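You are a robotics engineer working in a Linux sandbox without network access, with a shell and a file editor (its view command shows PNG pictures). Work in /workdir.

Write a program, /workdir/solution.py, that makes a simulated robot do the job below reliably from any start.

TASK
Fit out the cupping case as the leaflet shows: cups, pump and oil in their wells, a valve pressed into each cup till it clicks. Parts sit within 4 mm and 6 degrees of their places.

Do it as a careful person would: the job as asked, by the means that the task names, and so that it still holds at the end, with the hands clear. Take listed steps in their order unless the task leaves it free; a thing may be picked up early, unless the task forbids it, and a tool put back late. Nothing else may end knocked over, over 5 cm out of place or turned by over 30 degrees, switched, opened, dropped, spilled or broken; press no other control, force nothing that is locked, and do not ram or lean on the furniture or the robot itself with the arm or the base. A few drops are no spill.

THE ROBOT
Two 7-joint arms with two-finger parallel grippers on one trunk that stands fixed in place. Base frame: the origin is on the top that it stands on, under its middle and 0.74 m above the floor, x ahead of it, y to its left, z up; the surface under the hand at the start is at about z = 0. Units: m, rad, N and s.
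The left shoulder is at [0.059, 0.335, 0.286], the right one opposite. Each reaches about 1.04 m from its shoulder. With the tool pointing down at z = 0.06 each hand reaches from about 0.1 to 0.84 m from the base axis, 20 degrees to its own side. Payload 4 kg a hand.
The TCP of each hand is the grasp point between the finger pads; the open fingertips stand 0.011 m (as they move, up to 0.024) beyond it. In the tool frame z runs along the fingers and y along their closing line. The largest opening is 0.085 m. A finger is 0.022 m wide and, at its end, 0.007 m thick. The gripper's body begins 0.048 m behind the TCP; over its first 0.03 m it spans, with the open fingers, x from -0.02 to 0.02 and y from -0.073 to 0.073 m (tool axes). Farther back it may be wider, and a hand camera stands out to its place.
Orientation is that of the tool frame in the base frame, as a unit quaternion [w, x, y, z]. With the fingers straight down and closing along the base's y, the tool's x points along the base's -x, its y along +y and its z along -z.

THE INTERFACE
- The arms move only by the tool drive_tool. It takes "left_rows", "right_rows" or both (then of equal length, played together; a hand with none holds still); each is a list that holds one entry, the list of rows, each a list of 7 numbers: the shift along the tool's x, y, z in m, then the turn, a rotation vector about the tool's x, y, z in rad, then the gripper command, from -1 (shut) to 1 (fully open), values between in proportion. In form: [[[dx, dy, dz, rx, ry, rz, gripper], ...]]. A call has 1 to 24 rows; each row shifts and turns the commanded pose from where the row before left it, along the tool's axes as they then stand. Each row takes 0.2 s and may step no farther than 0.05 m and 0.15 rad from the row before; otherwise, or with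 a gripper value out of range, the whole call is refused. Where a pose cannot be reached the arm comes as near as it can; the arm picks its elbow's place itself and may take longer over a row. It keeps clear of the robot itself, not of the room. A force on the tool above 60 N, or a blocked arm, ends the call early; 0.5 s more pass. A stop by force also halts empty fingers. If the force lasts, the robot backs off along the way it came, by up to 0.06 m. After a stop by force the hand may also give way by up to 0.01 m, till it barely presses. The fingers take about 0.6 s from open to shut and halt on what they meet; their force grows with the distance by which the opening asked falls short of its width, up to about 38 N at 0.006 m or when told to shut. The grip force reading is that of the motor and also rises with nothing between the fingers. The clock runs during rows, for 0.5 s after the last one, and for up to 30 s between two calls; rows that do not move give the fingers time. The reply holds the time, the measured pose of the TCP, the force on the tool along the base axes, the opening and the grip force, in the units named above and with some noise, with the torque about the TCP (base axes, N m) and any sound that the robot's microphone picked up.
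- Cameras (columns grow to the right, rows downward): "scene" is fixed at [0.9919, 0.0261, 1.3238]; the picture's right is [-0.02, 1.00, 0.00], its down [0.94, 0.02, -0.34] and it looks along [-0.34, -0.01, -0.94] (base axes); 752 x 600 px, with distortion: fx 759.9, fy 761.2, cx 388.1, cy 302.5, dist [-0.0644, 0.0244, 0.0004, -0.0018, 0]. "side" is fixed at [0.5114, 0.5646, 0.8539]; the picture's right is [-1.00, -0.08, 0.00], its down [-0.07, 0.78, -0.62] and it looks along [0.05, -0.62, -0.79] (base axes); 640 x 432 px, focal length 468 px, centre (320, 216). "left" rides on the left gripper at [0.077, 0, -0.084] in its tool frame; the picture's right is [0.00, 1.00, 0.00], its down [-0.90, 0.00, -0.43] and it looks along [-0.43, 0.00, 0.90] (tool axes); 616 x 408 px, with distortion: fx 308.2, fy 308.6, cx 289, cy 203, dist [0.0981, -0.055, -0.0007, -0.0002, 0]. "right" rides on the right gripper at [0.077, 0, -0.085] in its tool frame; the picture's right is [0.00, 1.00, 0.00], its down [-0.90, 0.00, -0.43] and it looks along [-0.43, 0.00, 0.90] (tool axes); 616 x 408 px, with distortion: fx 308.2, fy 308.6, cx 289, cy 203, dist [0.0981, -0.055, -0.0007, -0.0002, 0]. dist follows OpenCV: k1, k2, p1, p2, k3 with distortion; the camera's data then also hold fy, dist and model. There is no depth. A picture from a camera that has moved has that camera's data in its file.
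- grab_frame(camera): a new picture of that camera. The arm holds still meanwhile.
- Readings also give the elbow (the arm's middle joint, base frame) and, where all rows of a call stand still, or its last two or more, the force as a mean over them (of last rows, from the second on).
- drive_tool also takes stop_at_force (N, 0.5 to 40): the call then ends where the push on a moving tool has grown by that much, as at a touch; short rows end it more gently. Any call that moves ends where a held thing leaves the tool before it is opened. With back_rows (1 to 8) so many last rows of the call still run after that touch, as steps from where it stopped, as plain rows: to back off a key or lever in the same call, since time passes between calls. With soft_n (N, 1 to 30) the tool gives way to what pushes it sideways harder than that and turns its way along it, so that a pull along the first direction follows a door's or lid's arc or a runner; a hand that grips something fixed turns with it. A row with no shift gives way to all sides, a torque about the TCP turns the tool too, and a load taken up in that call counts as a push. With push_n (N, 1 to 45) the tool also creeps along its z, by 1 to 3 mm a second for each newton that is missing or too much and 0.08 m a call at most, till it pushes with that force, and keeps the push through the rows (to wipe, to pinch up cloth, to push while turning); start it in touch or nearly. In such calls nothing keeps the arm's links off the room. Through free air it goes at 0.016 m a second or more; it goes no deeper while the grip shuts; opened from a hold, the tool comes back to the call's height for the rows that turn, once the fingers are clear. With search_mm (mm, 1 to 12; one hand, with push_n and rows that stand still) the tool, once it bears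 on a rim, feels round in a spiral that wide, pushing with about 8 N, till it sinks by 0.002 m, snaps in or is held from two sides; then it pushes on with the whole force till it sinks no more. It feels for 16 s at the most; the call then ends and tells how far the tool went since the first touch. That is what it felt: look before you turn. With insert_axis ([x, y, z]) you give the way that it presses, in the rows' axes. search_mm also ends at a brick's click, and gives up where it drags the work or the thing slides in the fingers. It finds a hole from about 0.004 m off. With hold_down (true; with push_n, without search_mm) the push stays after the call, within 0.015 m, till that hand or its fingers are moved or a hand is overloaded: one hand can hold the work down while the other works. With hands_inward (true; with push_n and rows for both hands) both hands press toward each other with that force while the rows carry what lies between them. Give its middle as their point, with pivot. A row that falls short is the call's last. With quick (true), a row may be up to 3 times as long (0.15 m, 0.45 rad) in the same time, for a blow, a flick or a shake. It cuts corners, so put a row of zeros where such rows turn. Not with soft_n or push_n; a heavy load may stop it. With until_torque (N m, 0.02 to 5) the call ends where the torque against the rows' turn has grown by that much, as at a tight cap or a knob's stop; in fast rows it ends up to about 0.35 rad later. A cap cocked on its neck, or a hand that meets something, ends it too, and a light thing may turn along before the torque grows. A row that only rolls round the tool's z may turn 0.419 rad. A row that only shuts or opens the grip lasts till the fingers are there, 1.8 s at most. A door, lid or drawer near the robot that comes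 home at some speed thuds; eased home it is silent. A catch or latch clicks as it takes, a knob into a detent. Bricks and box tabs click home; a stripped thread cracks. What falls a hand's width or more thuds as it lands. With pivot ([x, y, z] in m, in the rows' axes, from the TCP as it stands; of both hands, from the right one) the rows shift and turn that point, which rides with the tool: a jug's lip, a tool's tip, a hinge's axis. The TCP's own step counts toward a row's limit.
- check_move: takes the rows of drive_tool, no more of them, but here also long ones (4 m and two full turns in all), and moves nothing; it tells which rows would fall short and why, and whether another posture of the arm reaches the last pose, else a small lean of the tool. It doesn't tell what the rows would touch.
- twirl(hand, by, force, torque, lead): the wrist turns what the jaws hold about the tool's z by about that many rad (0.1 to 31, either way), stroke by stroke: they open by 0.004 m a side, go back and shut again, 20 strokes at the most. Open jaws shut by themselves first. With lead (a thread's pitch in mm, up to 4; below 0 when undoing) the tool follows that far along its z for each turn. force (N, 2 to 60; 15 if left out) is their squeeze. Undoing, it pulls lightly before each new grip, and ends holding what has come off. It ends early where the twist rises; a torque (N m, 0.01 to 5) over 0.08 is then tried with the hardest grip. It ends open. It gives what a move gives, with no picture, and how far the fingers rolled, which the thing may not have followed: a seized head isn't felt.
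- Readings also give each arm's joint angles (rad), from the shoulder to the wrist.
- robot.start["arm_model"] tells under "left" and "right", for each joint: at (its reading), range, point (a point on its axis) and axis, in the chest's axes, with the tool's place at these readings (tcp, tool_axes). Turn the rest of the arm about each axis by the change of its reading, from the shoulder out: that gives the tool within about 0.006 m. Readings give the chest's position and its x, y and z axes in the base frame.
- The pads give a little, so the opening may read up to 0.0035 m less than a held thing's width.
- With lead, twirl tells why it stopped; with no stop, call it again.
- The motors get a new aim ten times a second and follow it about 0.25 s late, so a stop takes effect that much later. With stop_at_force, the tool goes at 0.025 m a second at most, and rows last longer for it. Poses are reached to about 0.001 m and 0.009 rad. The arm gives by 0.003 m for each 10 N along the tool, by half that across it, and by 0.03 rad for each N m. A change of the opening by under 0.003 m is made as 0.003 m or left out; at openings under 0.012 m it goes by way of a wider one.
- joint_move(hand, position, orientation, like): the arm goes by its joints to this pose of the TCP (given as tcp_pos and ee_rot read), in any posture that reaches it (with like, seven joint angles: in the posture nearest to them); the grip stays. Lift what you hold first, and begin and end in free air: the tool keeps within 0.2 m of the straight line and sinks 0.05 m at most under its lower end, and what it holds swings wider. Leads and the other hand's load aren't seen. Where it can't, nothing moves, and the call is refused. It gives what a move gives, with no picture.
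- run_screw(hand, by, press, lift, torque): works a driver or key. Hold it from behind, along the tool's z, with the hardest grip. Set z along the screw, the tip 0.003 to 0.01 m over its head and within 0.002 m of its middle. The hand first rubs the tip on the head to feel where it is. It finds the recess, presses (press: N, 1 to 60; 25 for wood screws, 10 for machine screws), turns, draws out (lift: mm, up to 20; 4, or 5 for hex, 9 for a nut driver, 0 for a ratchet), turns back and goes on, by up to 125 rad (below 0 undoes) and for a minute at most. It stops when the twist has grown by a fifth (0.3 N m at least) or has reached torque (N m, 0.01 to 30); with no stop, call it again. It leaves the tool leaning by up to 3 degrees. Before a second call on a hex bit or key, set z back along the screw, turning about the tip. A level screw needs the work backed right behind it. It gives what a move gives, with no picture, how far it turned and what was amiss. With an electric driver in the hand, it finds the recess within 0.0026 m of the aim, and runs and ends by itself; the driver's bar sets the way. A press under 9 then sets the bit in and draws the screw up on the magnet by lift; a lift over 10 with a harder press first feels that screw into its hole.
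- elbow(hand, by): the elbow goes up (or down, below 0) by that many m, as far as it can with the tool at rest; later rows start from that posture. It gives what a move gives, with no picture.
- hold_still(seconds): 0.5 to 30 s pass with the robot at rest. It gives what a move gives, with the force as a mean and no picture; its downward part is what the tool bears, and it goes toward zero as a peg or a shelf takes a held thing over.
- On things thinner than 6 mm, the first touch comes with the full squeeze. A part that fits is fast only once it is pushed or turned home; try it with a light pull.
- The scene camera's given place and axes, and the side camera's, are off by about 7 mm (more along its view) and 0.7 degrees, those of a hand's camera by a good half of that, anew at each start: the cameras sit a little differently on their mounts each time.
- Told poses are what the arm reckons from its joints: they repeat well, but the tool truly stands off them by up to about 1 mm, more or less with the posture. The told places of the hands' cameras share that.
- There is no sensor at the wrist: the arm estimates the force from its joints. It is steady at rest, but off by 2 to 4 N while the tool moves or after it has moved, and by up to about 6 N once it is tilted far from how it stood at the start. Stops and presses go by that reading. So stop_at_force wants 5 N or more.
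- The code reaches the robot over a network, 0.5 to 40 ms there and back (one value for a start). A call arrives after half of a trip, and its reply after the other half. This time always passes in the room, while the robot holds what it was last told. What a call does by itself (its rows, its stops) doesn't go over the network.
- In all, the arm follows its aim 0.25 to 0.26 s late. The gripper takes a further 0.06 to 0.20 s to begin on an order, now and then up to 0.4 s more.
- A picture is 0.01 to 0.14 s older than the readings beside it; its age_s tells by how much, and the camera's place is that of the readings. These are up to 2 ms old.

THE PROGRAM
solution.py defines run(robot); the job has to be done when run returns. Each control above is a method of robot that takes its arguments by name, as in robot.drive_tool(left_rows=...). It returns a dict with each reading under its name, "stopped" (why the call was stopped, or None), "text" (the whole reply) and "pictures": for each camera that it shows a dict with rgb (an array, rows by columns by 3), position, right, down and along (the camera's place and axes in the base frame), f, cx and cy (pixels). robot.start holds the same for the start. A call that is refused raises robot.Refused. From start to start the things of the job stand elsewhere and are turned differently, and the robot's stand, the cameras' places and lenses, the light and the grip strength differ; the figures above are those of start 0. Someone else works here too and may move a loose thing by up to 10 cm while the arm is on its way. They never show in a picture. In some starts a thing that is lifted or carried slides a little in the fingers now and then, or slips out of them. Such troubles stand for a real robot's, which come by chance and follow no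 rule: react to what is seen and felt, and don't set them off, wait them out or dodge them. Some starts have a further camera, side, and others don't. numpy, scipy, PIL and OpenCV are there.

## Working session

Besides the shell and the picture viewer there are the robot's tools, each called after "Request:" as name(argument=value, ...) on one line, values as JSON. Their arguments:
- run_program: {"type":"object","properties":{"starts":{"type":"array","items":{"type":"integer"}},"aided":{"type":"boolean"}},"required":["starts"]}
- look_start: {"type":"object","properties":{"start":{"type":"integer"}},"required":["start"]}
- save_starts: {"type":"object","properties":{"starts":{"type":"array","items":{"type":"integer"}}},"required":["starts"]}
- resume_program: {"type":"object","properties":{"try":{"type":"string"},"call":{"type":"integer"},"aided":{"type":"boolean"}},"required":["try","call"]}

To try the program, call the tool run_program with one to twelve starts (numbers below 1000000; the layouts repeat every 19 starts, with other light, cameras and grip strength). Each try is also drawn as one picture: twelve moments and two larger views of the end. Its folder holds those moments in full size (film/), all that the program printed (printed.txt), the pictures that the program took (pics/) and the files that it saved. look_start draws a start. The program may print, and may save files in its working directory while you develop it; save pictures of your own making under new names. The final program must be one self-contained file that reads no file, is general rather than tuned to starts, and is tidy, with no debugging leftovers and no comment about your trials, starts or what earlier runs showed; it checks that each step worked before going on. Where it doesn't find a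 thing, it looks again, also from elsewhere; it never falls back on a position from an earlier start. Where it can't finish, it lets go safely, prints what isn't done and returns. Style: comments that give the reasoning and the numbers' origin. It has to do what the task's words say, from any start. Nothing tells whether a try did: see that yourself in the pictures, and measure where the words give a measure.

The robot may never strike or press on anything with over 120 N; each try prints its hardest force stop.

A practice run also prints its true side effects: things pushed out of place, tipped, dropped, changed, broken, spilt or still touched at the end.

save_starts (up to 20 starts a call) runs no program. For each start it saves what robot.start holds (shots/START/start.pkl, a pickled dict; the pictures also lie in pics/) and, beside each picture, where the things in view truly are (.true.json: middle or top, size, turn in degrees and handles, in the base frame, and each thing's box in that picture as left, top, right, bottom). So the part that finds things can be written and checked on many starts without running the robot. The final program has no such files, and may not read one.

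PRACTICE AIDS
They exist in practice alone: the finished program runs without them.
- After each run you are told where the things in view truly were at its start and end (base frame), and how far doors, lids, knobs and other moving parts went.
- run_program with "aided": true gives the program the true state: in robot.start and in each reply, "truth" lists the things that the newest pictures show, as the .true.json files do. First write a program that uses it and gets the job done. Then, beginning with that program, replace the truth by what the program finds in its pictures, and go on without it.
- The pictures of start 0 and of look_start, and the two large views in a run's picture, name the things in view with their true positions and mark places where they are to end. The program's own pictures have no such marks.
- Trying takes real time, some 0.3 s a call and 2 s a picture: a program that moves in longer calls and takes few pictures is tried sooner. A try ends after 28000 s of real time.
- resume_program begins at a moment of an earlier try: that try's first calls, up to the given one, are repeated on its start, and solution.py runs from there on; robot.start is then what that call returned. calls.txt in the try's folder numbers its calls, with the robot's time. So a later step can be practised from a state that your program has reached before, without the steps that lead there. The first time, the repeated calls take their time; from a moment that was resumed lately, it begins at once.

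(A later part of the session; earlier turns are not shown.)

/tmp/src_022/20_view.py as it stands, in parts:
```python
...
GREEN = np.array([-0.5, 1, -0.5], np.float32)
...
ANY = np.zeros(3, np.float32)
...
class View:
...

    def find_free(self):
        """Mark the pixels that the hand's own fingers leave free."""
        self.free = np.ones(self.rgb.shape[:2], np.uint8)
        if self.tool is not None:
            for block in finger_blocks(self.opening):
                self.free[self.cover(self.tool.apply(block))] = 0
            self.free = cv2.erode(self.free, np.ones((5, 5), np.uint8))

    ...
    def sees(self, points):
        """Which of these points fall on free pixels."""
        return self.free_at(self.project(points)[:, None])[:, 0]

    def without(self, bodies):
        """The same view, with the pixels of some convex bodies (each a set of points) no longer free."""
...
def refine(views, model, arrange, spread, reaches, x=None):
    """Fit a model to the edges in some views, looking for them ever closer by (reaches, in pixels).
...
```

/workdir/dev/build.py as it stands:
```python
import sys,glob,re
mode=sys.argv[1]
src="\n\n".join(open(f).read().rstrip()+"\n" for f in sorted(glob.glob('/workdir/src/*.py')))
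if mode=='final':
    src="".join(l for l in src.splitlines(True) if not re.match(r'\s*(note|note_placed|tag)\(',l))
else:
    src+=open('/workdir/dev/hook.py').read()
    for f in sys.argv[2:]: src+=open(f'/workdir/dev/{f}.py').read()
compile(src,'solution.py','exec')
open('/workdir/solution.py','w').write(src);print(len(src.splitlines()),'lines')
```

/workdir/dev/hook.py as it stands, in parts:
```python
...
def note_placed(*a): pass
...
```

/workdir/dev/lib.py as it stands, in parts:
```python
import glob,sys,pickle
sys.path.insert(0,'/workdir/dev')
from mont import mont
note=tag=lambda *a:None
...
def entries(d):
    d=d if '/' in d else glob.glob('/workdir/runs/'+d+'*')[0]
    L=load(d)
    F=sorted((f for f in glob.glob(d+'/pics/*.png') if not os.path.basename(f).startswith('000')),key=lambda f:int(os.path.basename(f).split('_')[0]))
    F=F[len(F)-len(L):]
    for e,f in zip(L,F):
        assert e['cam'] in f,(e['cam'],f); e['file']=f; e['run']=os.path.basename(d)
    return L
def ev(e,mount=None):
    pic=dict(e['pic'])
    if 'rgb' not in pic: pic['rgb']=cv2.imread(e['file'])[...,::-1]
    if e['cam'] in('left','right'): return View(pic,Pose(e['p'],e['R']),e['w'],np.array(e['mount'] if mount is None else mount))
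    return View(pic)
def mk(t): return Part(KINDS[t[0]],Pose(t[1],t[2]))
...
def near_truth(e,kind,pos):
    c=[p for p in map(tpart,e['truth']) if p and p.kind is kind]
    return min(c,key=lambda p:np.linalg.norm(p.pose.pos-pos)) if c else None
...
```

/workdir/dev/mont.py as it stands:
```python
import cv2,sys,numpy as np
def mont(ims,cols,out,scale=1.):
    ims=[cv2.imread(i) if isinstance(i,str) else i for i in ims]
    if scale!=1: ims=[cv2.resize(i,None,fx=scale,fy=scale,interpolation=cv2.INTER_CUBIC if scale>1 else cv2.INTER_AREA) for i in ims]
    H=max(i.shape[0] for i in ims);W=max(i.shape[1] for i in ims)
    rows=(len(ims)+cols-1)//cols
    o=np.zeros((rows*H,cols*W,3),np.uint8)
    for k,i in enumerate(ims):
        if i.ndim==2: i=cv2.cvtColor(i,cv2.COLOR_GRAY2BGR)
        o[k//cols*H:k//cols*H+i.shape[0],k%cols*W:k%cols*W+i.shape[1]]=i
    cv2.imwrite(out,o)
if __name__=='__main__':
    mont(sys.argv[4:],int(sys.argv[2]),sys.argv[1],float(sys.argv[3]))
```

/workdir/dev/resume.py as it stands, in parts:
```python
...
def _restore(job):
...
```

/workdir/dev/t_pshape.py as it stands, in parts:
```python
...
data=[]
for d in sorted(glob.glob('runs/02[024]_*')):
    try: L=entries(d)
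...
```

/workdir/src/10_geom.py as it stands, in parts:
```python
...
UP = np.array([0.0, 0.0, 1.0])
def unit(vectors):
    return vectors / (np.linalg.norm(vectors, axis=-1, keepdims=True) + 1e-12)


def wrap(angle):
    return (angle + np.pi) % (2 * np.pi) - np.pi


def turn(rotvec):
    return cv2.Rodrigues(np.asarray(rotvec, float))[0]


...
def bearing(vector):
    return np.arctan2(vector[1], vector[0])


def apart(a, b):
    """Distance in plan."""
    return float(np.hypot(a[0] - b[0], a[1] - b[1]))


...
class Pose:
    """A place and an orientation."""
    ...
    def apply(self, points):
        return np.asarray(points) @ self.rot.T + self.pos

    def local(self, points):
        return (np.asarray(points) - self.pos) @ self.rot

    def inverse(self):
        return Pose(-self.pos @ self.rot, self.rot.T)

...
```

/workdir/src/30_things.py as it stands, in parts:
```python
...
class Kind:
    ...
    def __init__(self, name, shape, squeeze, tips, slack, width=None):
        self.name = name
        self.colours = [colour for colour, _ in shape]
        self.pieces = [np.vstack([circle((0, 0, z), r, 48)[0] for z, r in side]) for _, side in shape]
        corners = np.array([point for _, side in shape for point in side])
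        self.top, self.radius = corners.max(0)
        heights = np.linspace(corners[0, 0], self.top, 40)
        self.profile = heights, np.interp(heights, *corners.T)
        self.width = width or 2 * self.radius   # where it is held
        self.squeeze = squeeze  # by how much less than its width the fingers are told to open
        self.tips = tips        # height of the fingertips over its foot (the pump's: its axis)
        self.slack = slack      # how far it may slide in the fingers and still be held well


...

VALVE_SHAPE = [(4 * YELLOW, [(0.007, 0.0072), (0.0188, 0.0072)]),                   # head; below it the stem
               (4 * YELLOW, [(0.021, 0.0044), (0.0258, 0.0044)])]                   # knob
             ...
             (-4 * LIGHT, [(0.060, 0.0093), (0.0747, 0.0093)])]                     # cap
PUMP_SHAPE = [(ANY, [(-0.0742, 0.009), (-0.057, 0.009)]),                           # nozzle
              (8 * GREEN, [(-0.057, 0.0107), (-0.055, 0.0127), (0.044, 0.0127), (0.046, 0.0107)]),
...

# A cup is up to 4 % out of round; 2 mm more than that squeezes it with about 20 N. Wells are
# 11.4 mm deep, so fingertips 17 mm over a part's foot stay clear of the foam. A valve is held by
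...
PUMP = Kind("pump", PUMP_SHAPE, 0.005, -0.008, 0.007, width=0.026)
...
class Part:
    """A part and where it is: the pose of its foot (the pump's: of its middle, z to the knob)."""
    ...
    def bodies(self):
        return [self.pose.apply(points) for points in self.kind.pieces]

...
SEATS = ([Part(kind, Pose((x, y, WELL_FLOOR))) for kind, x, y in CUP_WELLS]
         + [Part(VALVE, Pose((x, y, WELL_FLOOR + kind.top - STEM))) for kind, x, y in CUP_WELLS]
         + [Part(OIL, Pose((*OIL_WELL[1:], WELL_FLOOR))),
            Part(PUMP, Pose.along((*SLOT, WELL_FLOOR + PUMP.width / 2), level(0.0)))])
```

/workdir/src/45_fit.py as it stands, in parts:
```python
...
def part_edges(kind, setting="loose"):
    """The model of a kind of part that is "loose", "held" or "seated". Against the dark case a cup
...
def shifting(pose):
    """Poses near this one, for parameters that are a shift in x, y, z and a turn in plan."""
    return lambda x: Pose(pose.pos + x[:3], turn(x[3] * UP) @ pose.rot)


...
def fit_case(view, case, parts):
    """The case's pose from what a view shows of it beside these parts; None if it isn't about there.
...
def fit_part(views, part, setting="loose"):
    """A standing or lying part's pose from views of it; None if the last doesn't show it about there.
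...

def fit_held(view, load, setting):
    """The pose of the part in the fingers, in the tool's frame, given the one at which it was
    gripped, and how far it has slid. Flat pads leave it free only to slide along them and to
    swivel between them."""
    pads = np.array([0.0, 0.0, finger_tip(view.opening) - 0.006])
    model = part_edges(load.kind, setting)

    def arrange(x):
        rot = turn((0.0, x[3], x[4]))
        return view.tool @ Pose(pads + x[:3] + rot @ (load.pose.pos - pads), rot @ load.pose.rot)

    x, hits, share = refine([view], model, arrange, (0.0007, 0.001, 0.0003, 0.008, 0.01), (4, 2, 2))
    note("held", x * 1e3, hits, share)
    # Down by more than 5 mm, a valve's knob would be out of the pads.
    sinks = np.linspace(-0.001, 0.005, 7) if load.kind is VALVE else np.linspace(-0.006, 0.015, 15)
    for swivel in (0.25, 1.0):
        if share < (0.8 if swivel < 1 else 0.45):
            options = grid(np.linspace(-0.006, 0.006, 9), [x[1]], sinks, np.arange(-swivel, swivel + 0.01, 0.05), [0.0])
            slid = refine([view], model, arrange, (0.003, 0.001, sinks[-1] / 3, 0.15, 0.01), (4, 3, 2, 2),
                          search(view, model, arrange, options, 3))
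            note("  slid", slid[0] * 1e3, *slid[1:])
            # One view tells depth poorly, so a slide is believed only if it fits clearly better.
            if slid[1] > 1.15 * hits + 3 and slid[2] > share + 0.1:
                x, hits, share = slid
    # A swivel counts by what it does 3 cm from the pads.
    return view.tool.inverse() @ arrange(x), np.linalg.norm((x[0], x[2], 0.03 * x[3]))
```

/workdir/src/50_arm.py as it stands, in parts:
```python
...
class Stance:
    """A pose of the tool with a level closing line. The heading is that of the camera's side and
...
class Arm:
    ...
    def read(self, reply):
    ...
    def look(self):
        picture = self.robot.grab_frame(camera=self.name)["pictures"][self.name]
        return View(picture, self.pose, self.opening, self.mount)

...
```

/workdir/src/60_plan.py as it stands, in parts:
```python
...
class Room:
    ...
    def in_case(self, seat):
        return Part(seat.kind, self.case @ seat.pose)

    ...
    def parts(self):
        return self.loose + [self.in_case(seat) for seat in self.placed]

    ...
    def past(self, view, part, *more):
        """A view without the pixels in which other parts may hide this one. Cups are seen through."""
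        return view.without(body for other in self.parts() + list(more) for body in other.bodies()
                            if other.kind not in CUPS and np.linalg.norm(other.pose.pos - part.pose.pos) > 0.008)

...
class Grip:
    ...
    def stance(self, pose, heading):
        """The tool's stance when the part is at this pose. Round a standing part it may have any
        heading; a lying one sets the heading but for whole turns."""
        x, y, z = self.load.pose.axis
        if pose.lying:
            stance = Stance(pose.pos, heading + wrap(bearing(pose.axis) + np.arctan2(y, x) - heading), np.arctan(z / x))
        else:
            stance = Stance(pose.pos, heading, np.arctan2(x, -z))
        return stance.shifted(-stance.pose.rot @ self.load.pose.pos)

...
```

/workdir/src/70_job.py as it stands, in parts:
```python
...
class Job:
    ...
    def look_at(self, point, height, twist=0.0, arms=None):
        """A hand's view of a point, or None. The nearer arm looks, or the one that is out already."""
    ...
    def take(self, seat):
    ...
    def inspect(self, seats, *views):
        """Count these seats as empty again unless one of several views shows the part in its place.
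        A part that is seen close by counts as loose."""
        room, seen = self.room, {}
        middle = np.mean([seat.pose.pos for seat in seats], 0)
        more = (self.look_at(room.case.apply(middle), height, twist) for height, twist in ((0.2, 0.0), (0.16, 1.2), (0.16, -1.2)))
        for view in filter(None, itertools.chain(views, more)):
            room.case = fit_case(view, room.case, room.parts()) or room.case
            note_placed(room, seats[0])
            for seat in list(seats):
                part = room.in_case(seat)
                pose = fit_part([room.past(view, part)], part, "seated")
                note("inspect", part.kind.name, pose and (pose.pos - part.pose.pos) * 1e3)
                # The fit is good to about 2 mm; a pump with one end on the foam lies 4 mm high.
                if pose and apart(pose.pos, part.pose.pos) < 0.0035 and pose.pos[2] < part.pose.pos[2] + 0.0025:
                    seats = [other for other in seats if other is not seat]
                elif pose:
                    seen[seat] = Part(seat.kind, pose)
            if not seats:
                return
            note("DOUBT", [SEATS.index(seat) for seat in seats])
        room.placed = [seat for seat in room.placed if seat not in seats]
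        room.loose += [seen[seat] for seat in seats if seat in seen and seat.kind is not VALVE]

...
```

```bash
cd /workdir && python3 - <<'E'
import re
s=open('src/30_things.py').read()
a=s.index('PUMP_SHAPE = '); b=s.index('# A cup is up to 4 %')
s=s[:a]+'''PUMP_SHAPE = [(ANY, rounded(-0.0746, -0.0570, 0.0089, 0.0010)),                     # nozzle
              (8 * GREEN, rounded(-0.0579, 0.0444, 0.0125, 0.0022)),                # barrel
              (ANY, rounded(0.0557, 0.0749, 0.0130, 0.0035))]                       # knob

'''+s[b:]
s=s.replace('''VALVE_SHAPE = ''','''def rounded(low, high, radius, fillet):
    """The side of a cylinder whose edges are rounded off."""
    end = [(fillet * (1 - np.cos(a)), radius - fillet * (1 - np.sin(a))) for a in np.linspace(0, np.pi / 2, 3)]
    return [(low + z, r) for z, r in end] + [(high - z, r) for z, r in end[::-1]]


VALVE_SHAPE = ''',1)
s=s.replace("np.interp(heights, *corners.T)","np.interp(heights, *corners[corners[:, 0].argsort()].T)")
open('src/30_things.py','w').write(s)
s=open('src/45_fit.py').read()
s=s.replace('''def fit_held(view''','''def fit_pump(views, part):
    """The pose of the pump in its slot, or with either end up on the foam; None if it isn't about
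    there. It takes views from two sides to tell a raised end from a shift."""
    model = part_edges(PUMP, "seated")

    def arrange(x):
        return Pose(part.pose.pos + x[:3], turn(x[3] * UP + x[4] * part.pose.rot[:, 0]) @ part.pose.rot)

    starts = [np.r_[0.004 * (end * part.pose.axis + abs(end) * UP), 0.0, -0.07 * end] for end in (0, -1, 1)]
    x, hits, share = max((refine(views, model, arrange, (0.004, 0.004, 0.005, 0.03, 0.08), (7, 4, 2, 2), x)
                          for x in starts), key=lambda result: result[1])
    note("pump", x * 1e3, hits, share)
    return arrange(x) if share > 0.45 else None


def fit_held(view''',1)
open('src/45_fit.py','w').write(s)
E
cat > dev/t_pump2.py <<'E'
import sys; sys.path.insert(0,'/workdir/dev')
from lib import *
import lib
for d in sorted(glob.glob('runs/02[024]_*')):
    try: L=entries(d)
    except Exception: continue
    errs=[]
    for e in L:
        if e['load'] and e['load'][0]=='pump' and e['tag']=='over':
            v=ev(e); t=near_truth(e,PUMP,e['p'])
            # as take() would: measure from 'above' and 'around'
            i=L.index(e); pre=[f for f in L[:i] if f['tag']=='around'][-1]; j=L.index(pre); first=L[j-2]
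            t0=near_truth(pre,PUMP,pre['p']); p0=Part(PUMP,Pose(t0.pose.pos+(0.001,-0.001,0),t0.pose.rot))
            pose=fit_part([ev(first),ev(pre)],p0)
            ld=mk(e['load']); ld.pose.pos=v.tool.local(t.pose.pos)*(1,0,1)+Pose(pre['p'],pre['R']).rot.T@(pose.pos-t0.pose.pos)*(1,0,1)
            r,sl=fit_held(v,ld,'held')
            errs.append('take %.1f %.1f held %.1f %.1f sl %.1f'%((pose.pos-t0.pose.pos)@t0.pose.axis*1e3,(pose.pos-t0.pose.pos)[2]*1e3,((v.tool@r).pos-t.pose.pos)@t.pose.axis*1e3,((v.tool@r).pos-t.pose.pos)[2]*1e3,sl*1e3))
    V=[e for e in L if 13 in e['placed'] and e['cam']!='scene']
    out=[]
    if V:
        case=Pose(*V[0]['case']); parts=[Part(s.kind,case@s.pose) for s in SEATS]; t=near_truth(V[0],PUMP,V[0]['p'])
        vs=[ev(e).without(b for p in parts[6:13] for b in p.bodies()) for e in V]
        for k in range(1,len(vs)):
            if apart(vs[0].pos,vs[k].pos)>0.06:
                xs=[]; lib.note=lambda *a: xs.append(a)
                P=fit_pump([vs[0],vs[k]],parts[13]); lib.note=lambda *a:None
                out.append('%s %.2f'%(P and ((P.apply([(0,0,-.075),(0,0,.075)])[:,2]-0.022)*1e3).round(1),xs[0][3]))
        out.append('true z %.3f'%t.pose.pos[2])
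    print(d[5:],errs,out)
E
time python3 dev/t_pump2.py
```

```text
020_start104 [] []
020_start111 ['take -0.5 0.0 held -0.2 0.2 sl 0.3'] ['[-1.8  0.3] 0.91', '[-1.7  0. ] 0.82', '[-1.4  0.4] 0.92', '[0.3 0.8] 0.86', '[0.3 0.8] 0.86', '[0.  0.7] 0.90', '[ 0.5 -0.5] 0.80', '[0.6 0.8] 0.80', '[-0.1  0.6] 0.92', '[-0.2  0.7] 0.89', '[0.3 0.8] 0.86', '[-1.3  0.2] 0.93', '[-3.4  0.2] 0.90', '[2.3 1. ] 0.91', '[1.5 0.9] 0.90', '[2.  1.1] 0.91', '[0.3 0.8] 0.86', '[0.3 0.8] 0.86', '[0.3 0.8] 0.84', '[ 0.1 -0.1] 0.80', '[0.2 0.7] 0.82', '[-0.8  0.5] 0.93', '[-0.   0.7] 0.89', '[0.3 0.8] 0.86', '[-1.6  0.1] 0.91', '[-4.8 -0.1] 0.86', '[2.4 1. ] 0.89', '[1.4 0.9] 0.90', '[1.4 0.9] 0.91', '[0.3 0.8] 0.86', '[0.3 0.8] 0.86', '[0.2 0.7] 0.86', '[ 0.2 -0.3] 0.80', '[0.1 0.7] 0.82', '[-0.3  0.6] 0.93', '[-0.4  0.6] 0.91', '[0.3 0.8] 0.86', '[-1.1  0.3] 0.87', '[-3.2  0.3] 0.90', '[2.8 1.1] 0.89', '[1.7 1. ] 0.89', '[2.  1.1] 0.91', '[0.3 0.8] 0.86', '[0.3 0.8] 0.86', '[-0.3  0.7] 0.87', '[-0.6  0.4] 0.82', '[0.1 0.7] 0.83', '[-0.5  0.6] 0.93', '[-0.1  0.7] 0.90', '[0.3 0.8] 0.86', '[-2.   0.1] 0.95', '[-3.1  0.2] 0.96', '[2.5 1.1] 0.92', '[1.3 0.9] 0.91', '[1.3 0.9] 0.90', '[0.3 0.8] 0.86', '[0.3 0.8] 0.86', '[0.  0.7] 0.92', '[ 1.5 -0.2] 0.73', '[0.4 0.8] 0.81', '[-0.3  0.6] 0.93', '[0.  0.8] 0.90', '[0.3 0.8] 0.86', '[-1.3  0.2] 0.92', '[-3.6  0.2] 0.92', '[2.5 1.1] 0.92', '[1.3 0.9] 0.91', '[1.6 1. ] 0.90', '[0.3 0.8] 0.86', '[0.3 0.8] 0.86', '[0.  0.7] 0.85', '[ 0.8 -0.4] 0.79', '[1.4 0.9] 0.78', '[-0.1  0.6] 0.92', '[-0.2  0.7] 0.90', '[0.3 0.8] 0.86', '[-1.4  0.2] 0.92', '[-2.9  0.3] 0.92', '[2.7 1.1] 0.92', '[1.8 1. ] 0.92', '[1.4 0.9] 0.91', 'true z 0.022']
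020_start112 ['take -0.4 -0.1 held 0.3 -0.0 sl 0.7'] ['[-0.2 -0.5] 0.78', '[0.2 0. ] 0.77', 'true z 0.022']
020_start113 ['take -0.1 -0.0 held -0.4 0.2 sl 0.4'] ['[-2.3  0.4] 0.52', '[2.5 6.5] 0.56', '[5.  2.2] 0.62', '[-2.1  0.2] 0.95', '[-2.1  0.2] 0.95', '[-2.1  0.2] 0.95', '[-3.1 -0. ] 0.83', '[2.9 1.2] 0.49', '[-2.1  0.2] 0.95', '[-1.5 -2.9] 0.82', '[-2.1  0.2] 0.95', '[-3.6 -0.1] 0.87', '[8.7 4.3] 0.59', '[-0.6 -1.2] 0.72', 'None 0.44', 'None 0.43', '[-2.1  0.2] 0.95', '[-2.1  0.2] 0.95', '[-2.1  0.2] 0.95', '[-3.4 -0.1] 0.82', '[4.  1.4] 0.48', '[-2.1  0.2] 0.95', '[-1.7 -2.9] 0.83', '[-2.1  0.2] 0.95', '[-3.3 -0.1] 0.85', '[8.9 4.4] 0.58', '[-1.1 -1.4] 0.72', 'None 0.43', 'None 0.44', '[-2.1  0.2] 0.95', '[-2.1  0.2] 0.95', '[-2.1  0.2] 0.95', '[-3.1 -0. ] 0.76', '[4.1 1.4] 0.48', '[-2.1  0.2] 0.95', '[-1.8 -3. ] 0.84', '[-2.1  0.2] 0.95', '[-3.6 -0.1] 0.87', '[8.6 4.4] 0.60', '[-1.2 -1.1] 0.72', 'None 0.42', 'None 0.42', '[-2.1  0.2] 0.95', '[-2.1  0.2] 0.95', '[-2.1  0.2] 0.95', '[-3.2 -0.1] 0.82', '[3.4 1.3] 0.49', '[-2.1  0.2] 0.95', '[-1.7 -3. ] 0.83', '[-2.1  0.2] 0.95', '[-2.8  5.4] 0.70', '[8.8 4.7] 0.59', '[-1.1 -1.1] 0.68', 'None 0.43', 'None 0.44', '[-2.1  0.2] 0.95', '[-2.1  0.2] 0.95', '[-2.1  0.2] 0.95', '[-3.4 -0.1] 0.85', '[3.3 1.2] 0.49', '[-2.1  0.2] 0.95', '[-1.8 -3. ] 0.85', '[-2.1  0.2] 0.95', '[-2.8  4.5] 0.71', '[8.9 4.8] 0.58', '[-2.2 -1.1] 0.55', 'None 0.44', 'None 0.43', '[-2.1  0.2] 0.95', '[-2.1  0.2] 0.95', '[-2.1  0.2] 0.95', '[-2.9 -0.1] 0.83', '[3.8 1.4] 0.48', '[-2.1  0.2] 0.95', '[-1.8 -3. ] 0.83', '[-2.1  0.2] 0.95', '[-3.4  5.2] 0.70', '[9.3 4.9] 0.57', '[-0.9 -1.2] 0.65', 'None 0.44', 'None 0.44', 'true z 0.022']
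020_start114 ['take 0.2 0.2 held -1.1 0.3 sl 1.3'] ['[0.3 1.3] 0.86', '[0.5 0.5] 0.87', '[1.6 1.1] 0.73', '[0.7 0.7] 0.84', '[-1.3  0.7] 0.86', '[1.7 1.4] 0.72', '[0. 1.] 0.83', '[0.  0.8] 0.84', '[1.1 0.9] 0.80', '[1.2 1.2] 0.78', '[2.3 1.1] 0.81', '[-1.5  0.8] 0.79', '[2.  4.7] 0.55', '[1.8 1.7] 0.77', '[1.8 1.2] 0.76', '[1.8 1.2] 0.76', '[0.8 0.8] 0.82', '[-0.7  0.9] 0.79', '[2.1 1.5] 0.73', '[0.1 1. ] 0.84', '[0.1 0.9] 0.84', '[0.9 0.8] 0.80', '[1.4 1.2] 0.79', '[2.3 1.1] 0.81', '[-0.9  0.8] 0.79', '[2.8 5.9] 0.45', '[1.6 1.7] 0.76', '[1.9 1.2] 0.75', '[1.9 1.2] 0.77', '[0.4 0.7] 0.86', '[-0.8  1. ] 0.85', '[2.  1.4] 0.73', '[-0.2  0.9] 0.82', '[-0.1  0.8] 0.85', '[1.  0.8] 0.81', '[1.7 1.1] 0.80', '[2.4 1.1] 0.81', '[-1.   0.8] 0.80', '[0.8 7.9] 0.63', '[1.7 1.8] 0.76', '[1.9 1.2] 0.76', '[1.9 1.2] 0.77', '[0.6 0.6] 0.84', '[-0.3  1. ] 0.84', '[1.9 1.4] 0.73', '[-0.4  0.9] 0.85', '[0.  0.8] 0.85', '[1.  0.8] 0.80', '[1.4 1.1] 0.79', '[2.6 1.2] 0.81', '[-1.2  0.8] 0.79', '[1.3 7. ] 0.62', '[2.3 2. ] 0.75', '[1.6 1.2] 0.76', '[1.7 1.2] 0.76', '[0.8 0.7] 0.82', '[-0.6  1. ] 0.87', '[1.6 1.4] 0.74', '[0.2 1.1] 0.84', '[-0.1  0.8] 0.86', '[1.  0.8] 0.80', '[1.6 1.1] 0.79', '[2.3 1.1] 0.81', '[-1.1  0.8] 0.79', '[0.8 7.7] 0.61', '[1.9 1.8] 0.76', '[1.8 1.2] 0.74', '[1.6 1.1] 0.76', '[0.1 0.7] 0.88', '[-0.4  1. ] 0.86', '[2.3 1.7] 0.72', '[-0.3  0.9] 0.83', '[0.1 0.8] 0.84', '[1.  0.9] 0.80', '[1.9 1.2] 0.73', '[2.4 1.1] 0.81', '[-1.6  0.7] 0.80', '[0.9 6.4] 0.61', '[2.  1.9] 0.76', '[1.7 1.2] 0.76', '[1.9 1.2] 0.76', 'true z 0.022']
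020_start115 ['take -1.0 0.1 held 0.1 0.2 sl 1.1'] ['[-1.5 -0.3] 0.88', '[-0.3 -0. ] 0.82', '[-1.2 -0.4] 0.87', '[0.5 0.5] 0.64', '[-1.7 -0.1] 0.88', '[-3.3 -0.4] 0.77', '[-2.2 -0.2] 0.85', '[-4.8 -0.5] 0.90', '[-4.1 -0.4] 0.83', '[-3.3 -0.4] 0.84', '[-2.1 -0.1] 0.83', '[0.1 0.4] 0.75', '[-2.4 -0.3] 0.86', '[-1.1 -0.7] 0.83', '[-4.1 -0.4] 0.83', '[-4.1 -0.4] 0.83', '[0.2 0.4] 0.74', '[-2.1 -0.2] 0.83', '[-3.5 -0.6] 0.77', '[-2.8 -0.3] 0.84', '[-5.  -0.6] 0.89', '[-4.1 -0.4] 0.83', '[-3.1 -0.4] 0.83', '[-2.8 -0.2] 0.83', '[0.7 0.5] 0.72', '[-2.  -0.3] 0.88', '[-1.1 -0.6] 0.83', '[-4.1 -0.4] 0.83', '[-4.1 -0.4] 0.83', '[0.1 0.4] 0.72', '[-2.6 -0.3] 0.90', '[-3.  -0.4] 0.71', '[-3.  -0.4] 0.83', '[-4.  -0.4] 0.90', '[-4.1 -0.4] 0.83', '[-2.9 -0.4] 0.84', '[-2.8 -0.2] 0.82', '[1.  0.5] 0.69', '[-3.4 -0.5] 0.88', '[-0.9 -0.9] 0.81', '[-4.1 -0.4] 0.83', '[-4.1 -0.4] 0.83', '[-0.1  0.3] 0.77', '[-1.7 -0.1] 0.86', '[-3.6 -0.6] 0.76', '[-2.3 -0.2] 0.85', '[-5.3 -0.7] 0.92', '[-4.1 -0.4] 0.83', '[-2.9 -0.4] 0.83', '[-2.9 -0.3] 0.84', '[0.7 0.5] 0.72', '[-2.3 -0.3] 0.86', '[-1.6 -0.5] 0.87', '[-4.1 -0.4] 0.83', '[-4.1 -0.4] 0.83', '[0.1 0.3] 0.83', '[-2.7 -0.3] 0.90', '[-3.4 -0.5] 0.75', '[-2.6 -0.3] 0.83', '[-5.2 -0.6] 0.92', '[-4.1 -0.4] 0.83', '[-3.1 -0.4] 0.84', '[-2.6 -0.2] 0.85', '[0.8 0.5] 0.72', '[-2.2 -0.3] 0.87', '[-0.9 -0.8] 0.81', '[-4.1 -0.4] 0.83', '[-4.1 -0.4] 0.83', '[0.1 0.3] 0.81', '[-2.9 -0.4] 0.87', '[-2.9 -0.4] 0.72', '[-2.6 -0.2] 0.83', '[-5.6 -0.7] 0.93', '[-4.1 -0.4] 0.83', '[-3.1 -0.4] 0.81', '[-1.7 -0. ] 0.84', '[0.  0.4] 0.76', '[-2.1 -0.3] 0.87', '[-1.2 -0.5] 0.85', '[-4.1 -0.4] 0.83', '[-4.1 -0.4] 0.83', 'true z 0.022']
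020_start116 ['take -0.4 2.1 held 0.3 2.0 sl 0.8', 'take -0.4 2.1 held -0.3 0.5 sl 1.4', 'take -0.4 2.1 held -0.2 0.1 sl 1.8', 'take -0.4 2.1 held -0.5 1.9 sl 0.2'] ['[0.6 0.6] 0.57', '[0.4 0.7] 0.68', '[0.7 0.6] 0.67', '[-0.2  0.7] 0.64', '[7.2 1.9] 0.64', '[0.9 0.8] 0.60', '[0.1 0.6] 0.57', '[3.  1.6] 0.63', '[3.4 1.2] 0.57', '[7.2 1.9] 0.64', '[7.2 1.9] 0.64', '[7.2 1.9] 0.64', '[-0.9  0.5] 0.59', '[-1.3  0.2] 0.68', '[7.2 1.9] 0.64', '[7.2 1.9] 0.64', '[-1.4  0.5] 0.64', '[7.2 1.9] 0.64', '[0.9 0.8] 0.60', '[-0.1  0.6] 0.59', '[2.5 1.1] 0.66', '[3.5 1.2] 0.57', '[7.2 1.9] 0.64', '[7.2 1.9] 0.64', '[7.2 1.9] 0.64', '[-0.2  0.6] 0.53', '[-2.8 -0.3] 0.73', '[7.2 1.9] 0.64', '[7.2 1.9] 0.64', '[-1.8  0.3] 0.60', '[7.2 1.9] 0.64', '[1.6 0.9] 0.60', '[-0.1  0.6] 0.58', '[3.6 1.7] 0.64', '[4.2 1.4] 0.58', '[7.2 1.9] 0.64', '[7.2 1.9] 0.64', '[7.2 1.9] 0.64', 'None 0.42', '[-1.7  0.1] 0.73', '[7.2 1.9] 0.64', '[7.2 1.9] 0.64', '[-1.1  0.5] 0.65', '[7.2 1.9] 0.64', '[0.5 0.7] 0.59', '[0.1 0.6] 0.57', '[2.2 1. ] 0.66', '[3.6 1.3] 0.58', '[7.2 1.9] 0.64', '[7.2 1.9] 0.64', '[7.2 1.9] 0.64', '[-1.7  0.3] 0.58', '[-1.7 -0. ] 0.69', '[7.2 1.9] 0.64', '[7.2 1.9] 0.64', '[-2.3  0.2] 0.61', '[7.2 1.9] 0.64', '[0.5 0.7] 0.60', '[0.5 0.7] 0.56', '[2.4 1. ] 0.63', '[3.5 1.2] 0.57', '[7.2 1.9] 0.64', '[7.2 1.9] 0.64', '[7.2 1.9] 0.64', '[-1.5  0.4] 0.62', '[-1.5  0.1] 0.69', '[7.2 1.9] 0.64', '[7.2 1.9] 0.64', '[-1.9  0.3] 0.59', '[7.2 1.9] 0.64', '[0.8 0.8] 0.60', '[0.2 0.6] 0.58', '[3.5 1.8] 0.63', '[4.8 1.5] 0.59', '[7.2 1.9] 0.64', '[7.2 1.9] 0.64', '[7.2 1.9] 0.64', '[-1.3  0.5] 0.62', '[-1.1  0.3] 0.72', '[7.2 1.9] 0.64', '[7.2 1.9] 0.64', 'true z 0.022']
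020_start118 ['take 0.3 0.1 held -0.7 0.3 sl 1.0'] ['[-1.6  0.1] 0.58', '[ 0.8 -0.7] 0.67', '[0.8 0.6] 0.64', 'None 0.44', 'None 0.44', 'None 0.42', '[-1.   0.2] 0.61', '[1.1 0.8] 0.51', '[1.2 0.8] 0.46', 'None 0.44', 'None 0.44', 'None 0.43', '[ 3.3 -1.3] 0.51', '[1.3 3.3] 0.55', '[2.5 0.4] 0.52', '[1.3 0.7] 0.51', 'None 0.44', 'None 0.44', 'None 0.42', '[-1.5  0.1] 0.61', '[2.  0.9] 0.49', 'None 0.45', 'None 0.44', 'None 0.44', 'None 0.42', '[ 1.1 -0.4] 0.52', '[ 1.4 -0.6] 0.61', '[3.4 0.4] 0.51', '[1.8 0.8] 0.51', 'None 0.44', 'None 0.44', 'None 0.42', '[-1.6  0.1] 0.61', '[1.4 0.8] 0.51', 'None 0.43', 'None 0.44', 'None 0.44', 'None 0.36', '[ 3.2 -1.2] 0.52', '[1.8 3.4] 0.56', '[3.1 0.7] 0.50', '[2.  0.8] 0.50', 'None 0.44', 'None 0.44', 'None 0.42', '[-1.   0.2] 0.61', '[2.5 1. ] 0.47', 'None 0.44', 'None 0.45', 'None 0.44', 'None 0.45', '[ 1.  -0.4] 0.54', '[-0.5  0.1] 0.59', '[2.8 0.6] 0.52', '[2.9 0.7] 0.51', 'None 0.44', 'None 0.44', '[2.4 0.9] 0.48', '[-0.9  0.2] 0.60', '[2.4 1. ] 0.46', '[0.8 0.7] 0.46', 'None 0.44', 'None 0.44', 'None 0.43', '[ 3.1 -0.8] 0.53', '[-0.2  0.1] 0.58', '[3.2 0.3] 0.50', '[3.1 1.2] 0.50', 'None 0.44', 'None 0.44', 'None 0.43', '[-0.8  0.2] 0.61', '[1.3 0.8] 0.49', 'None 0.44', 'None 0.44', 'None 0.44', 'None 0.42', '[0.8 0.5] 0.55', '[-0.6 -0. ] 0.59', '[2.8 0.6] 0.51', '[2.7 0.7] 0.53', 'true z 0.022']
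022_start119 ['take 0.1 0.3 held -0.2 0.3 sl 0.3'] ['[-1.  0.] 0.72', 'true z 0.022']
022_start120 ['take 1.0 0.4 held 1.1 0.4 sl 0.1'] ['[ 6.2 -0.2] 0.61', 'true z 0.022']
022_start121 ['take -1.2 0.7 held -1.7 0.7 sl 0.6'] ['[-1.   0.8] 0.93', 'true z 0.022']
022_start122 [] []
022_start123 ['take 0.9 0.3 held 0.0 0.5 sl 0.9'] ['true z 0.022']
022_start124 ['take -1.1 0.4 held -0.6 0.5 sl 0.5'] ['[ 0.3 -0.6] 0.74', 'true z 0.022']
022_start125 ['take 1.1 0.5 held -0.3 0.9 sl 1.4'] ['[ 7.3 -1.5] 0.84', '[ 7.8 -1.8] 0.67', 'true z 0.026']
022_start126 ['take 1.2 -0.1 held -0.5 0.3 sl 1.8'] ['[1.  1.9] 0.80', '[0.6 0.7] 0.87', 'true z 0.022']
022_start127 ['take 1.0 0.5 held -0.6 0.2 sl 1.6'] ['None 0.45', 'true z 0.022']
022_start128 ['take 0.3 0.5 held -0.3 0.2 sl 0.6'] ['[2.1 0.8] 0.74', 'true z 0.022']
022_start129 ['take -1.5 0.5 held -0.9 0.5 sl 0.6'] ['[-1.1  0. ] 0.79', 'true z 0.022']
022_start130 ['take 0.2 0.6 held 0.1 0.7 sl 0.1'] ['[-1.3  0.6] 0.83', 'true z 0.022']
024_start116 ['take -1.2 0.2 held -1.2 0.3 sl 0.2'] ['[-0.2  0.8] 0.80', 'true z 0.022']
024_start122 ['take 1.4 0.4 held -1.0 0.9 sl 2.6'] ['[-0.6 -0. ] 0.86', '[-0.5 -0.3] 0.89', '[-2.5 -0. ] 0.86', 'true z 0.022']
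024_start125 ['take 1.1 0.7 held -0.2 0.9 sl 1.3'] ['[-1.7 11.5] 0.68', 'true z 0.027']
024_start142 ['take -0.8 0.2 held 0.2 0.3 sl 1.0'] ['[ 0.2 -0.4] 0.84', 'true z 0.022']
real	0m53.661s
user	0m51.731s
sys	0m0.939s
```

```bash
cd /workdir && python3 - <<'E'
s=open('src/45_fit.py').read()
a=s.index('def fit_pump'); b=s.index('def fit_held')
s=s[:a]+'''def fit_pump(views, part):
    """The pose of the pump that was put into its slot; None if it isn't about there. It may also lie
    with either end up on the foam, and it takes views from two sides to tell that from a shift."""
    axis, fits = part.pose.axis, []
    for along, nozzle, knob in ((0.0, 0.0, 0.0), (-0.003, 0.008, -0.0005), (0.004, -0.0015, 0.0115)):  # shift, and rise of the ends
        arrange = shifting(Pose.along(part.pose.pos + along * axis + (nozzle + knob) / 2 * UP, unit(0.15 * axis + (knob - nozzle) * UP)))
        x, hits, share = refine(views, part_edges(PUMP, "seated"), arrange, (0.002, 0.002, 0.0005, 0.015), (6, 4, 2, 2))
        note("pump", x * 1e3, hits, share)
        fits.append((share, arrange(x)))
    share, pose = max(fits, key=lambda fit: fit[0])
    return pose if share > 0.4 else None


'''+s[b:]
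open('src/45_fit.py','w').write(s)
E
cat > dev/t_pump2.py <<'E'
import sys; sys.path.insert(0,'/workdir/dev')
from lib import *
import lib
for d in sorted(glob.glob('runs/02[024]_*')):
    try: L=entries(d)
    except Exception: continue
    V=[e for e in L if 13 in e['placed'] and e['cam']!='scene'][:9]
    out=[]
    if V:
        case=Pose(*V[0]['case']); parts=[Part(s.kind,case@s.pose) for s in SEATS]; t=near_truth(V[0],PUMP,V[0]['p'])
        vs=[ev(e).without(b for p in parts[6:13] for b in p.bodies()) for e in V]
        for k in range(1,len(vs)):
            if apart(vs[0].pos,vs[k].pos)>0.06 and vs[k].sees(np.vstack(parts[13].bodies())).mean()>0.7 and len(out)<4:
                xs=[]; lib.note=lambda *a: xs.append(a)
                P=fit_pump([vs[0],vs[k]],parts[13]); lib.note=lambda *a:None
                out.append('/'.join('%d'%(100*x[3]) for x in xs))
        print(d[5:],*out,'z %.3f'%t.pose.pos[2])
E
time python3 dev/t_pump2.py
```

```text
020_start111 87/69/53 83/39/34 86/37/21 76/71/57 z 0.022
020_start112 78/37/51 z 0.022
020_start113 49/31/30 47/53/47 50/46/40 82/50/35 z 0.022
020_start114 85/58/50 84/55/40 84/57/48 82/70/64 z 0.022
020_start115 84/44/40 82/42/30 84/50/28 66/54/43 z 0.022
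020_start116 72/47/32 56/40/32 63/65/55 z 0.022
020_start118 54/45/33 67/46/44 63/40/32 57/60/41 z 0.022
022_start119 70/49/35 z 0.022
022_start120 72/58/48 z 0.022
022_start121 91/67/71 z 0.022
022_start123 z 0.022
022_start124 75/51/31 z 0.022
022_start125 70/84/47 57/60/41 z 0.026
022_start126 73/63/47 z 0.022
022_start127 46/42/40 z 0.022
022_start128 z 0.022
022_start129 76/52/42 z 0.022
022_start130 83/75/62 z 0.022
024_start116 80/46/35 z 0.022
024_start122 84/59/50 87/52/38 z 0.022
024_start125 52/34/67 z 0.027
024_start142 83/72/59 z 0.022
real	0m6.036s
user	0m6.005s
sys	0m0.177s
```

```bash
cd /workdir && python3 - <<'E'
s=open('src/20_view.py').read()
s=s.replace('''    def find_free(self):''','''    def carried(self, motion):
        """The same picture, for a world that has made this motion since."""
        view = copy.copy(self)
        view.pos, view.rot = motion.apply(self.pos), motion.rot @ self.rot
        return view

    def find_free(self):''',1)
open('src/20_view.py','w').write(s)
s=open('src/70_job.py').read()
a=s.index('        room, seen = self.room, {}'); b=s.index('                note("inspect"')
s=s[:a]+'''        room, looks, seen = self.room, [], {}
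        middle = np.mean([seat.pose.pos for seat in seats], 0)
        more = (self.look_at(room.case.apply(middle), height, twist)
                for height, twist in ((0.2, 0.0), (0.16, 1.2), (0.16, -1.2), (0.22, 0.6)))
        for view in filter(None, itertools.chain(views, more)):
            case = fit_case(view, room.case, room.parts()) or room.case
            looks = [look.carried(case @ room.case.inverse()) for look in looks] + [view]
            room.case = case
            note_placed(room, seats[0])
            for seat in list(seats):
                part = room.in_case(seat)
                if seat.kind is PUMP:
                    pose = fit_pump([room.past(look, part) for look in looks], part) if len(looks) > 2 else None
                else:
                    pose = fit_part([room.past(view, part)], part, "seated")
'''+s[b:]
s=s.replace('''            note("DOUBT", [SEATS''','''            note("DOUBT" if len(looks) > 2 or seats != SEATS[-1:] else "more", [SEATS''')
open('src/70_job.py','w').write(s)
s=open('src/60_plan.py').read()
s=s.replace('''            stance = Stance(pose.pos, heading + wrap(bearing(pose.axis) + np.arctan2(y, x) - heading), np.arctan(z / x))
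''','''            stance = Stance(pose.pos, heading + wrap(bearing(pose.axis) + np.arctan2(y, x) - heading),
                            np.arctan(z / x) + np.sign(x) * np.arcsin(pose.axis[2]))
''')
open('src/60_plan.py','w').write(s)
E
cat dev/resume.py; cat dev/xp.py | head -30; sed -n '385,392p' runs/024_start125/calls.txt | cut -c1-150
```

```text
# ---- resume from an earlier try: RES = (folder, call, first seat) ----
_KINDS = {k.name: k for k in (*CUPS, VALVE, OIL, PUMP)}
def _restore(job):
    L = pickle.load(open('/workdir/runs/%s/log.pkl' % RES[0], 'rb')); e = [e for e in L if e['n'] <= RES[1]][-1]
    mk = lambda t: Part(_KINDS[t[0]], Pose(t[1], t[2])); room = job.room
    room.case, room.leaflet = Pose(*e['case']), Pose(*e['leaflet'])
    room.loose = [mk(t) for t in e['loose']]; room.placed = [SEATS[i] for i in e['placed']]
    for arm in job.arms:
        arm.mount = [x for x in L if x['cam'] == arm.name and x['n'] <= RES[1] + 60][-1]['mount'] if arm.name == e['cam'] else [x for x in L if x['cam'] == arm.name][-1]['mount']
        arm.asked = arm.opening if arm.opening < 0.084 else arm.WIDEST
        if apart(arm.pose.pos, arm.rest().pos) > 0.02: job.busy = arm
    _S['n'] = RES[1]
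_ainit = Arm.__init__
def _ainit2(self, robot, name):
    if name + '_tcp_pos' not in robot.start or 'arm_model' not in robot.start:
        C = [c for c in pickle.load(open('/workdir/runs/%s/calls.pkl' % RES[0], 'rb')) if c['n'] <= RES[1]]
        s0 = pickle.load(open('/workdir/shots/0/start.pkl', 'rb'))
        robot.start = {'arm_model': s0['arm_model'], 'chest position': s0['chest position'], **C[-1]['r'], **robot.start}
    _ainit(self, robot, name)
Arm.__init__ = _ainit2
Job.prepare = _restore
RES = ('020_start104', 346, 13)
import re
def _jrun(self):
    self.prepare(); R, L = self.arms; room = self.room
    self.use(R)
    self.go(R, Stance((0.25, 0.12, 0.125), 0.8))
    pump = [p for p in room.loose if p.kind is PUMP][0]
    note(pump.pose.pos, pump.pose.axis, R.shoulder, L.shoulder)
    for w in (0.085, 0.04):
      R.asked = w
      for flipped in (True,):
        for offset in (-0.03, 0, 0.03):
            for pitch in (-0.3, 0, 0.3):
                g = Grip(R, PUMP, pitch, offset, flipped)
                st = g.stance(pump.pose, g.headings(pump.pose)[0])
                gap = room.clearance(st.pose.apply(hand_points(0.04)), [])
                gapw = room.clearance(st.at_height(LOOK_HEIGHT).pose.apply(hand_points(0.085)), [])
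                r = self.robot.check_move(right_rows=[R.rows([Stance(R.stance.pos, st.heading, pitch), st.at_height(LOOK_HEIGHT), st])])
                note(w, flipped, offset, pitch, "strain %.2f gap %.3f wide %.3f" % (R.strain(st), gap, gapw), re.findall(r"row (\d)[^;]*?(other arm|stretched|itself|limit)[^;]*; short by ([\d.]+)", r["text"]) or r["text"][:30])
Job.run = _jrun
Job.withdraw = lambda self: None
385 421.2 s drive_tool
386 422.4 s drive_tool
387 423.5 s drive_tool
388 424.8 s drive_tool
389 426.3 s drive_tool
390 426.3 s grab_frame
391 426.5 s check_move
392 429.6 s drive_tool
```

```bash
cd /workdir && cat > dev/xp.py <<'E'
RES = ('024_start125', 389, 13)
def _prep(job):
    _restore(job); job.room.placed.append(SEATS[13]); job.inspect([SEATS[13]], job.busy.look())
Job.prepare = _prep
E
python3 dev/build.py dev watch resume xp
```

```text
1746 lines
```

Request:
resume_program(try="024_start125", call=389, aided=true)

```text
start 125: the program ran to its end; ended at 490 s after 55 calls; force stops 0; side effects: none; picture: runs/025_start125/film.png
truly, at the start (base frame, m): cupping case middle [0.509, -0.037, 0.011], turned 37.0 degrees; large vacuum cup middle [0.61, -0.233, 0.033], turned 131.0 degrees; large vacuum cup middle [0.783, -0.188, 0.033], turned 131.0 degrees; medium vacuum cup middle [0.662, -0.293, 0.033], turned 131.0 degrees; medium vacuum cup middle [0.67, -0.18, 0.033], turned 131.0 degrees; small vacuum cup middle [0.722, -0.241, 0.033], turned 131.0 degrees; small vacuum cup middle [0.73, -0.128, 0.033], turned 131.0 degrees; hand pump middle [0.225, 0.132, 0.017], turned -123.0 degrees; glide oil bottle middle [0.284, 0.11, 0.042], turned 129.0 degrees; cup valve middle [0.378, 0.213, 0.018], turned 147.0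 degrees; cup valve middle [0.354, 0.175, 0.018], turned 147.0 degrees; cup valve middle [0.336, 0.24, 0.018], turned 147.0 degrees; cup valve middle [0.312, 0.203, 0.018], turned 147.0 degrees; cup valve middle [0.294, 0.268, 0.018], turned 147.0 degrees; cup valve middle [0.27, 0.23, 0.018], turned 147.0 degrees; leaflet middle [0.258, -0.216, 0.133], turned 136.0 degrees
truly, at the end (base frame, m): cupping case middle [0.509, -0.037, 0.011], turned 37.0 degrees; large vacuum cup middle [0.394, -0.043, 0.038], turned 128.0 degrees; large vacuum cup middle [0.438, -0.101, 0.038], turned 117.0 degrees; medium vacuum cup middle [0.457, 0.005, 0.038], turned 145.0 degrees; medium vacuum cup middle [0.501, -0.053, 0.038], turned 137.0 degrees; small vacuum cup middle [0.514, 0.049, 0.038], turned 174.0 degrees; small vacuum cup middle [0.559, -0.01, 0.038], turned 146.0 degrees; hand pump middle [0.535, -0.11, 0.022], turned 37.0 degrees; glide oil bottle middle [0.581, 0.053, 0.047], turned 160.0 degrees; cup valve middle [0.514, 0.049, 0.073], turned 150.0 degrees; cup valve middle [0.501, -0.053, 0.073], turned 142.0 degrees; cup valve middle [0.457, 0.005, 0.073], turned 146.0 degrees; cup valve middle [0.438, -0.1, 0.073], turned 148.0 degrees; cup valve middle [0.559, -0.01, 0.073], turned 146.0 degrees; cup valve middle [0.394, -0.043, 0.073], turned 142.0 degrees
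The case is fitted out.
```

```bash
cd /workdir && grep -v "valve\|\] part\|oil" runs/025_start125/out.txt | cut -c1-130
```

```text
[390 0]    CHANGE large vacuum cup [0.438, -0.101, 0.038] 117.0 tilt 0 nearest was [0.394, -0.043, 0.038]
[390 0]    CHANGE medium vacuum cup [0.501, -0.053, 0.038] 137.0 tilt 0 nearest was [0.457, 0.005, 0.038]
[390 0]    CHANGE small vacuum cup [0.559, -0.01, 0.038] 146.0 tilt 0 nearest was [0.514, 0.049, 0.038]
[390 0] case [-1.881 -0.785 -0.044  0.598] 107 0.9817
[390 0] placed BAD [3.432 3.144 5.   ] tilt 10 38.0 case err [-0.917  0.364]
[390 0] inspect pump None
[390 0] more [13]
[393 430] case [ 0.51  -0.611 -0.002 -0.229] 153 0.9745
[393 430] placed BAD [3.432 3.144 5.   ] tilt 10 38.0 case err [-0.408 -0.246]
[393 430] inspect pump None
[393 430] more [13]
[396 433] case [ 0.213  0.707 -0.088  1.171] 136 0.9927
[396 433] placed BAD [3.432 3.144 5.   ] tilt 10 38.0 case err [-0.194  0.461]
[396 433] pump [ 2.493  3.151 -0.096  9.284] 402 0.6473
[396 433] pump [-0.282  0.697  0.044 11.256] 253 0.3667
[396 433] pump [ 0.152  0.808 -0.101  3.148] 601 0.7929
[396 433] inspect pump [3.332 3.235 4.899]
[396 433] DOUBT [13]
[399 438] case [-0.16  -0.744  0.065  0.603] 144 0.9863
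[399 438] placed BAD [3.432 3.144 5.   ] tilt 10 38.0 case err [-0.354 -0.283]
[399 438] pump [ 2.306  3.017 -0.098 11.487] 487 0.618
[399 438] pump [ 0.708  0.893  0.025 23.235] 356 0.3791
[399 438] pump [ 0.18   0.635 -0.147  4.609] 785 0.7803
[399 438] inspect pump [3.358 3.064 4.853]
[399 438] DOUBT [13]
[402 442] case [ 0.271  0.064 -0.03  -2.709] 163 0.9879
[402 442] placed BAD [3.432 3.144 5.   ] tilt 10 38.0 case err [-0.083 -0.22 ]
[402 442] pump [ 2.583  3.239 -0.038 12.23 ] 592 0.6491
[402 442] pump [ 0.631  0.818  0.032 24.972] 421 0.3722
[402 442] pump [ 0.182  0.643 -0.121  4.893] 939 0.778
[402 442] inspect pump [3.366 3.063 4.879]
[402 442] DOUBT [13]
[402 442] == 13 pump
[408 454] loose p
[409 454] grip right -0.13 [-0.032  0.     0.027] twist 0.2057
[416 461] gripped 0.0256 18.2
[418 462] held [ 0.168 -0.118 -0.02  -0.157 -4.352] 233 0.9915
[418 462] held err  [-0.862  0.119 -0.081] tilt 10 est 5 slide 0.2
[421 463] held [-0.087 -0.437 -0.112 -1.141 -5.689] 213 0.8987
[421 463] held err  [-1.172  0.268  0.327] tilt 9 est 0 slide 0.1
[421 463] case [ 1.121  1.355  0.072 -1.829] 78 0.8764
[423 465] lowered True [0.292 0.45  7.056] [ 0.2 -1.1  3. ]
[427 469] case [-0.565 -0.49  -0.066  1.842] 115 0.9914
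[427 469] placed  [1.432 1.144 0.   ] tilt 9 37.0 case err [0.473 0.645]
[427 469] inspect pump None
[427 469] more [13]
[430 471] case [ 0.549 -0.011 -0.091  0.437] 169 0.9941
[430 471] placed  [1.432 1.144 0.   ] tilt 9 37.0 case err [1.022 0.634]
[430 471] inspect pump None
[430 471] more [13]
[433 474] case [ 0.432  0.348  0.011 -0.9  ] 171 0.9771
[433 474] placed  [1.432 1.144 0.   ] tilt 9 37.0 case err [1.454 0.982]
[433 474] pump [ 0.85   0.846  0.028 -3.622] 299 0.5717
[433 474] pump [ 2.651  2.884 -0.235 -9.993] 317 0.5016
[433 474] pump [-2.028 -0.955 -0.139 -5.926] 259 0.3826
[433 474] inspect pump [0.85  0.846 0.028]
[436 477] case [-0.112 -0.07  -0.043  1.393] 206 0.9856
[436 477] placed  [-0.208 -2.139  0.1  ] tilt 0 142.0 case err [1.342 0.912]
[436 477] inspect pump None
[436 477] more [13]
[439 480] case [-0.09  -0.11   0.057 -1.158] 229 0.9828
[439 480] placed  [1.432 1.144 0.   ] tilt 9 37.0 case err [1.251 0.801]
[439 480] inspect pump None
[439 480] more [13]
[442 485] case [-0.043  0.11  -0.104  0.729] 169 0.9941
[442 485] placed  [1.432 1.144 0.   ] tilt 9 37.0 case err [1.208 0.911]
[442 485] pump [ 0.658  0.998  0.263 -3.433] 408 0.8644
[442 485] pump [  2.209   2.97   -0.191 -11.155] 302 0.518
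[442 485] pump [-2.642 -1.273 -0.15  -2.726] 277 0.4475
[442 485] inspect pump [0.658 0.998 0.263]
[444 490] END real 71 s, cpu 3 s
```

Request:
look_start(start=136)

```text
clock: 0.0
left_tcp_pos: [0.3934, 0.2383, 0.2951]
left_ee_rot: [0.0, 0.0, 1.0, 0.0]
left_force: [0.0, 0.0, 0.0]
left_ft_torque: [0.0, 0.0, 0.0]
left_opening: 0.0853
left_grasp_force: 0.0
left_joint angles: [-0.75, 0.396, -1.386, 1.752, 0.401, 1.332, 2.423]
left_elbow: [0.1671, 0.4439, 0.6758]
right_tcp_pos: [0.4309, -0.161, 0.3039]
right_ee_rot: [0.001, 0.0, 1.0, -0.001]
right_force: [0.0, 0.0, 0.0]
right_ft_torque: [0.0, 0.0, 0.0]
right_opening: 0.0853
right_grasp_force: 0.1
right_joint angles: [-0.079, 0.321, -0.688, 1.564, 0.209, 1.332, 2.508]
right_elbow: [0.1881, -0.347, 0.6859]
chest position: [-0.0001, -0.0001, 0.2857]
chest axes: [[1.0, 0.0004, 0.0], [-0.0004, 1.0, 0.0], [0.0, 0.0, 1.0]]
pictures: runs/026_start136/pics/000_scene.png, runs/026_start136/pics/000_right.png, runs/026_start136/pics/000_left.png, runs/026_start136/pics/000_side.png
```

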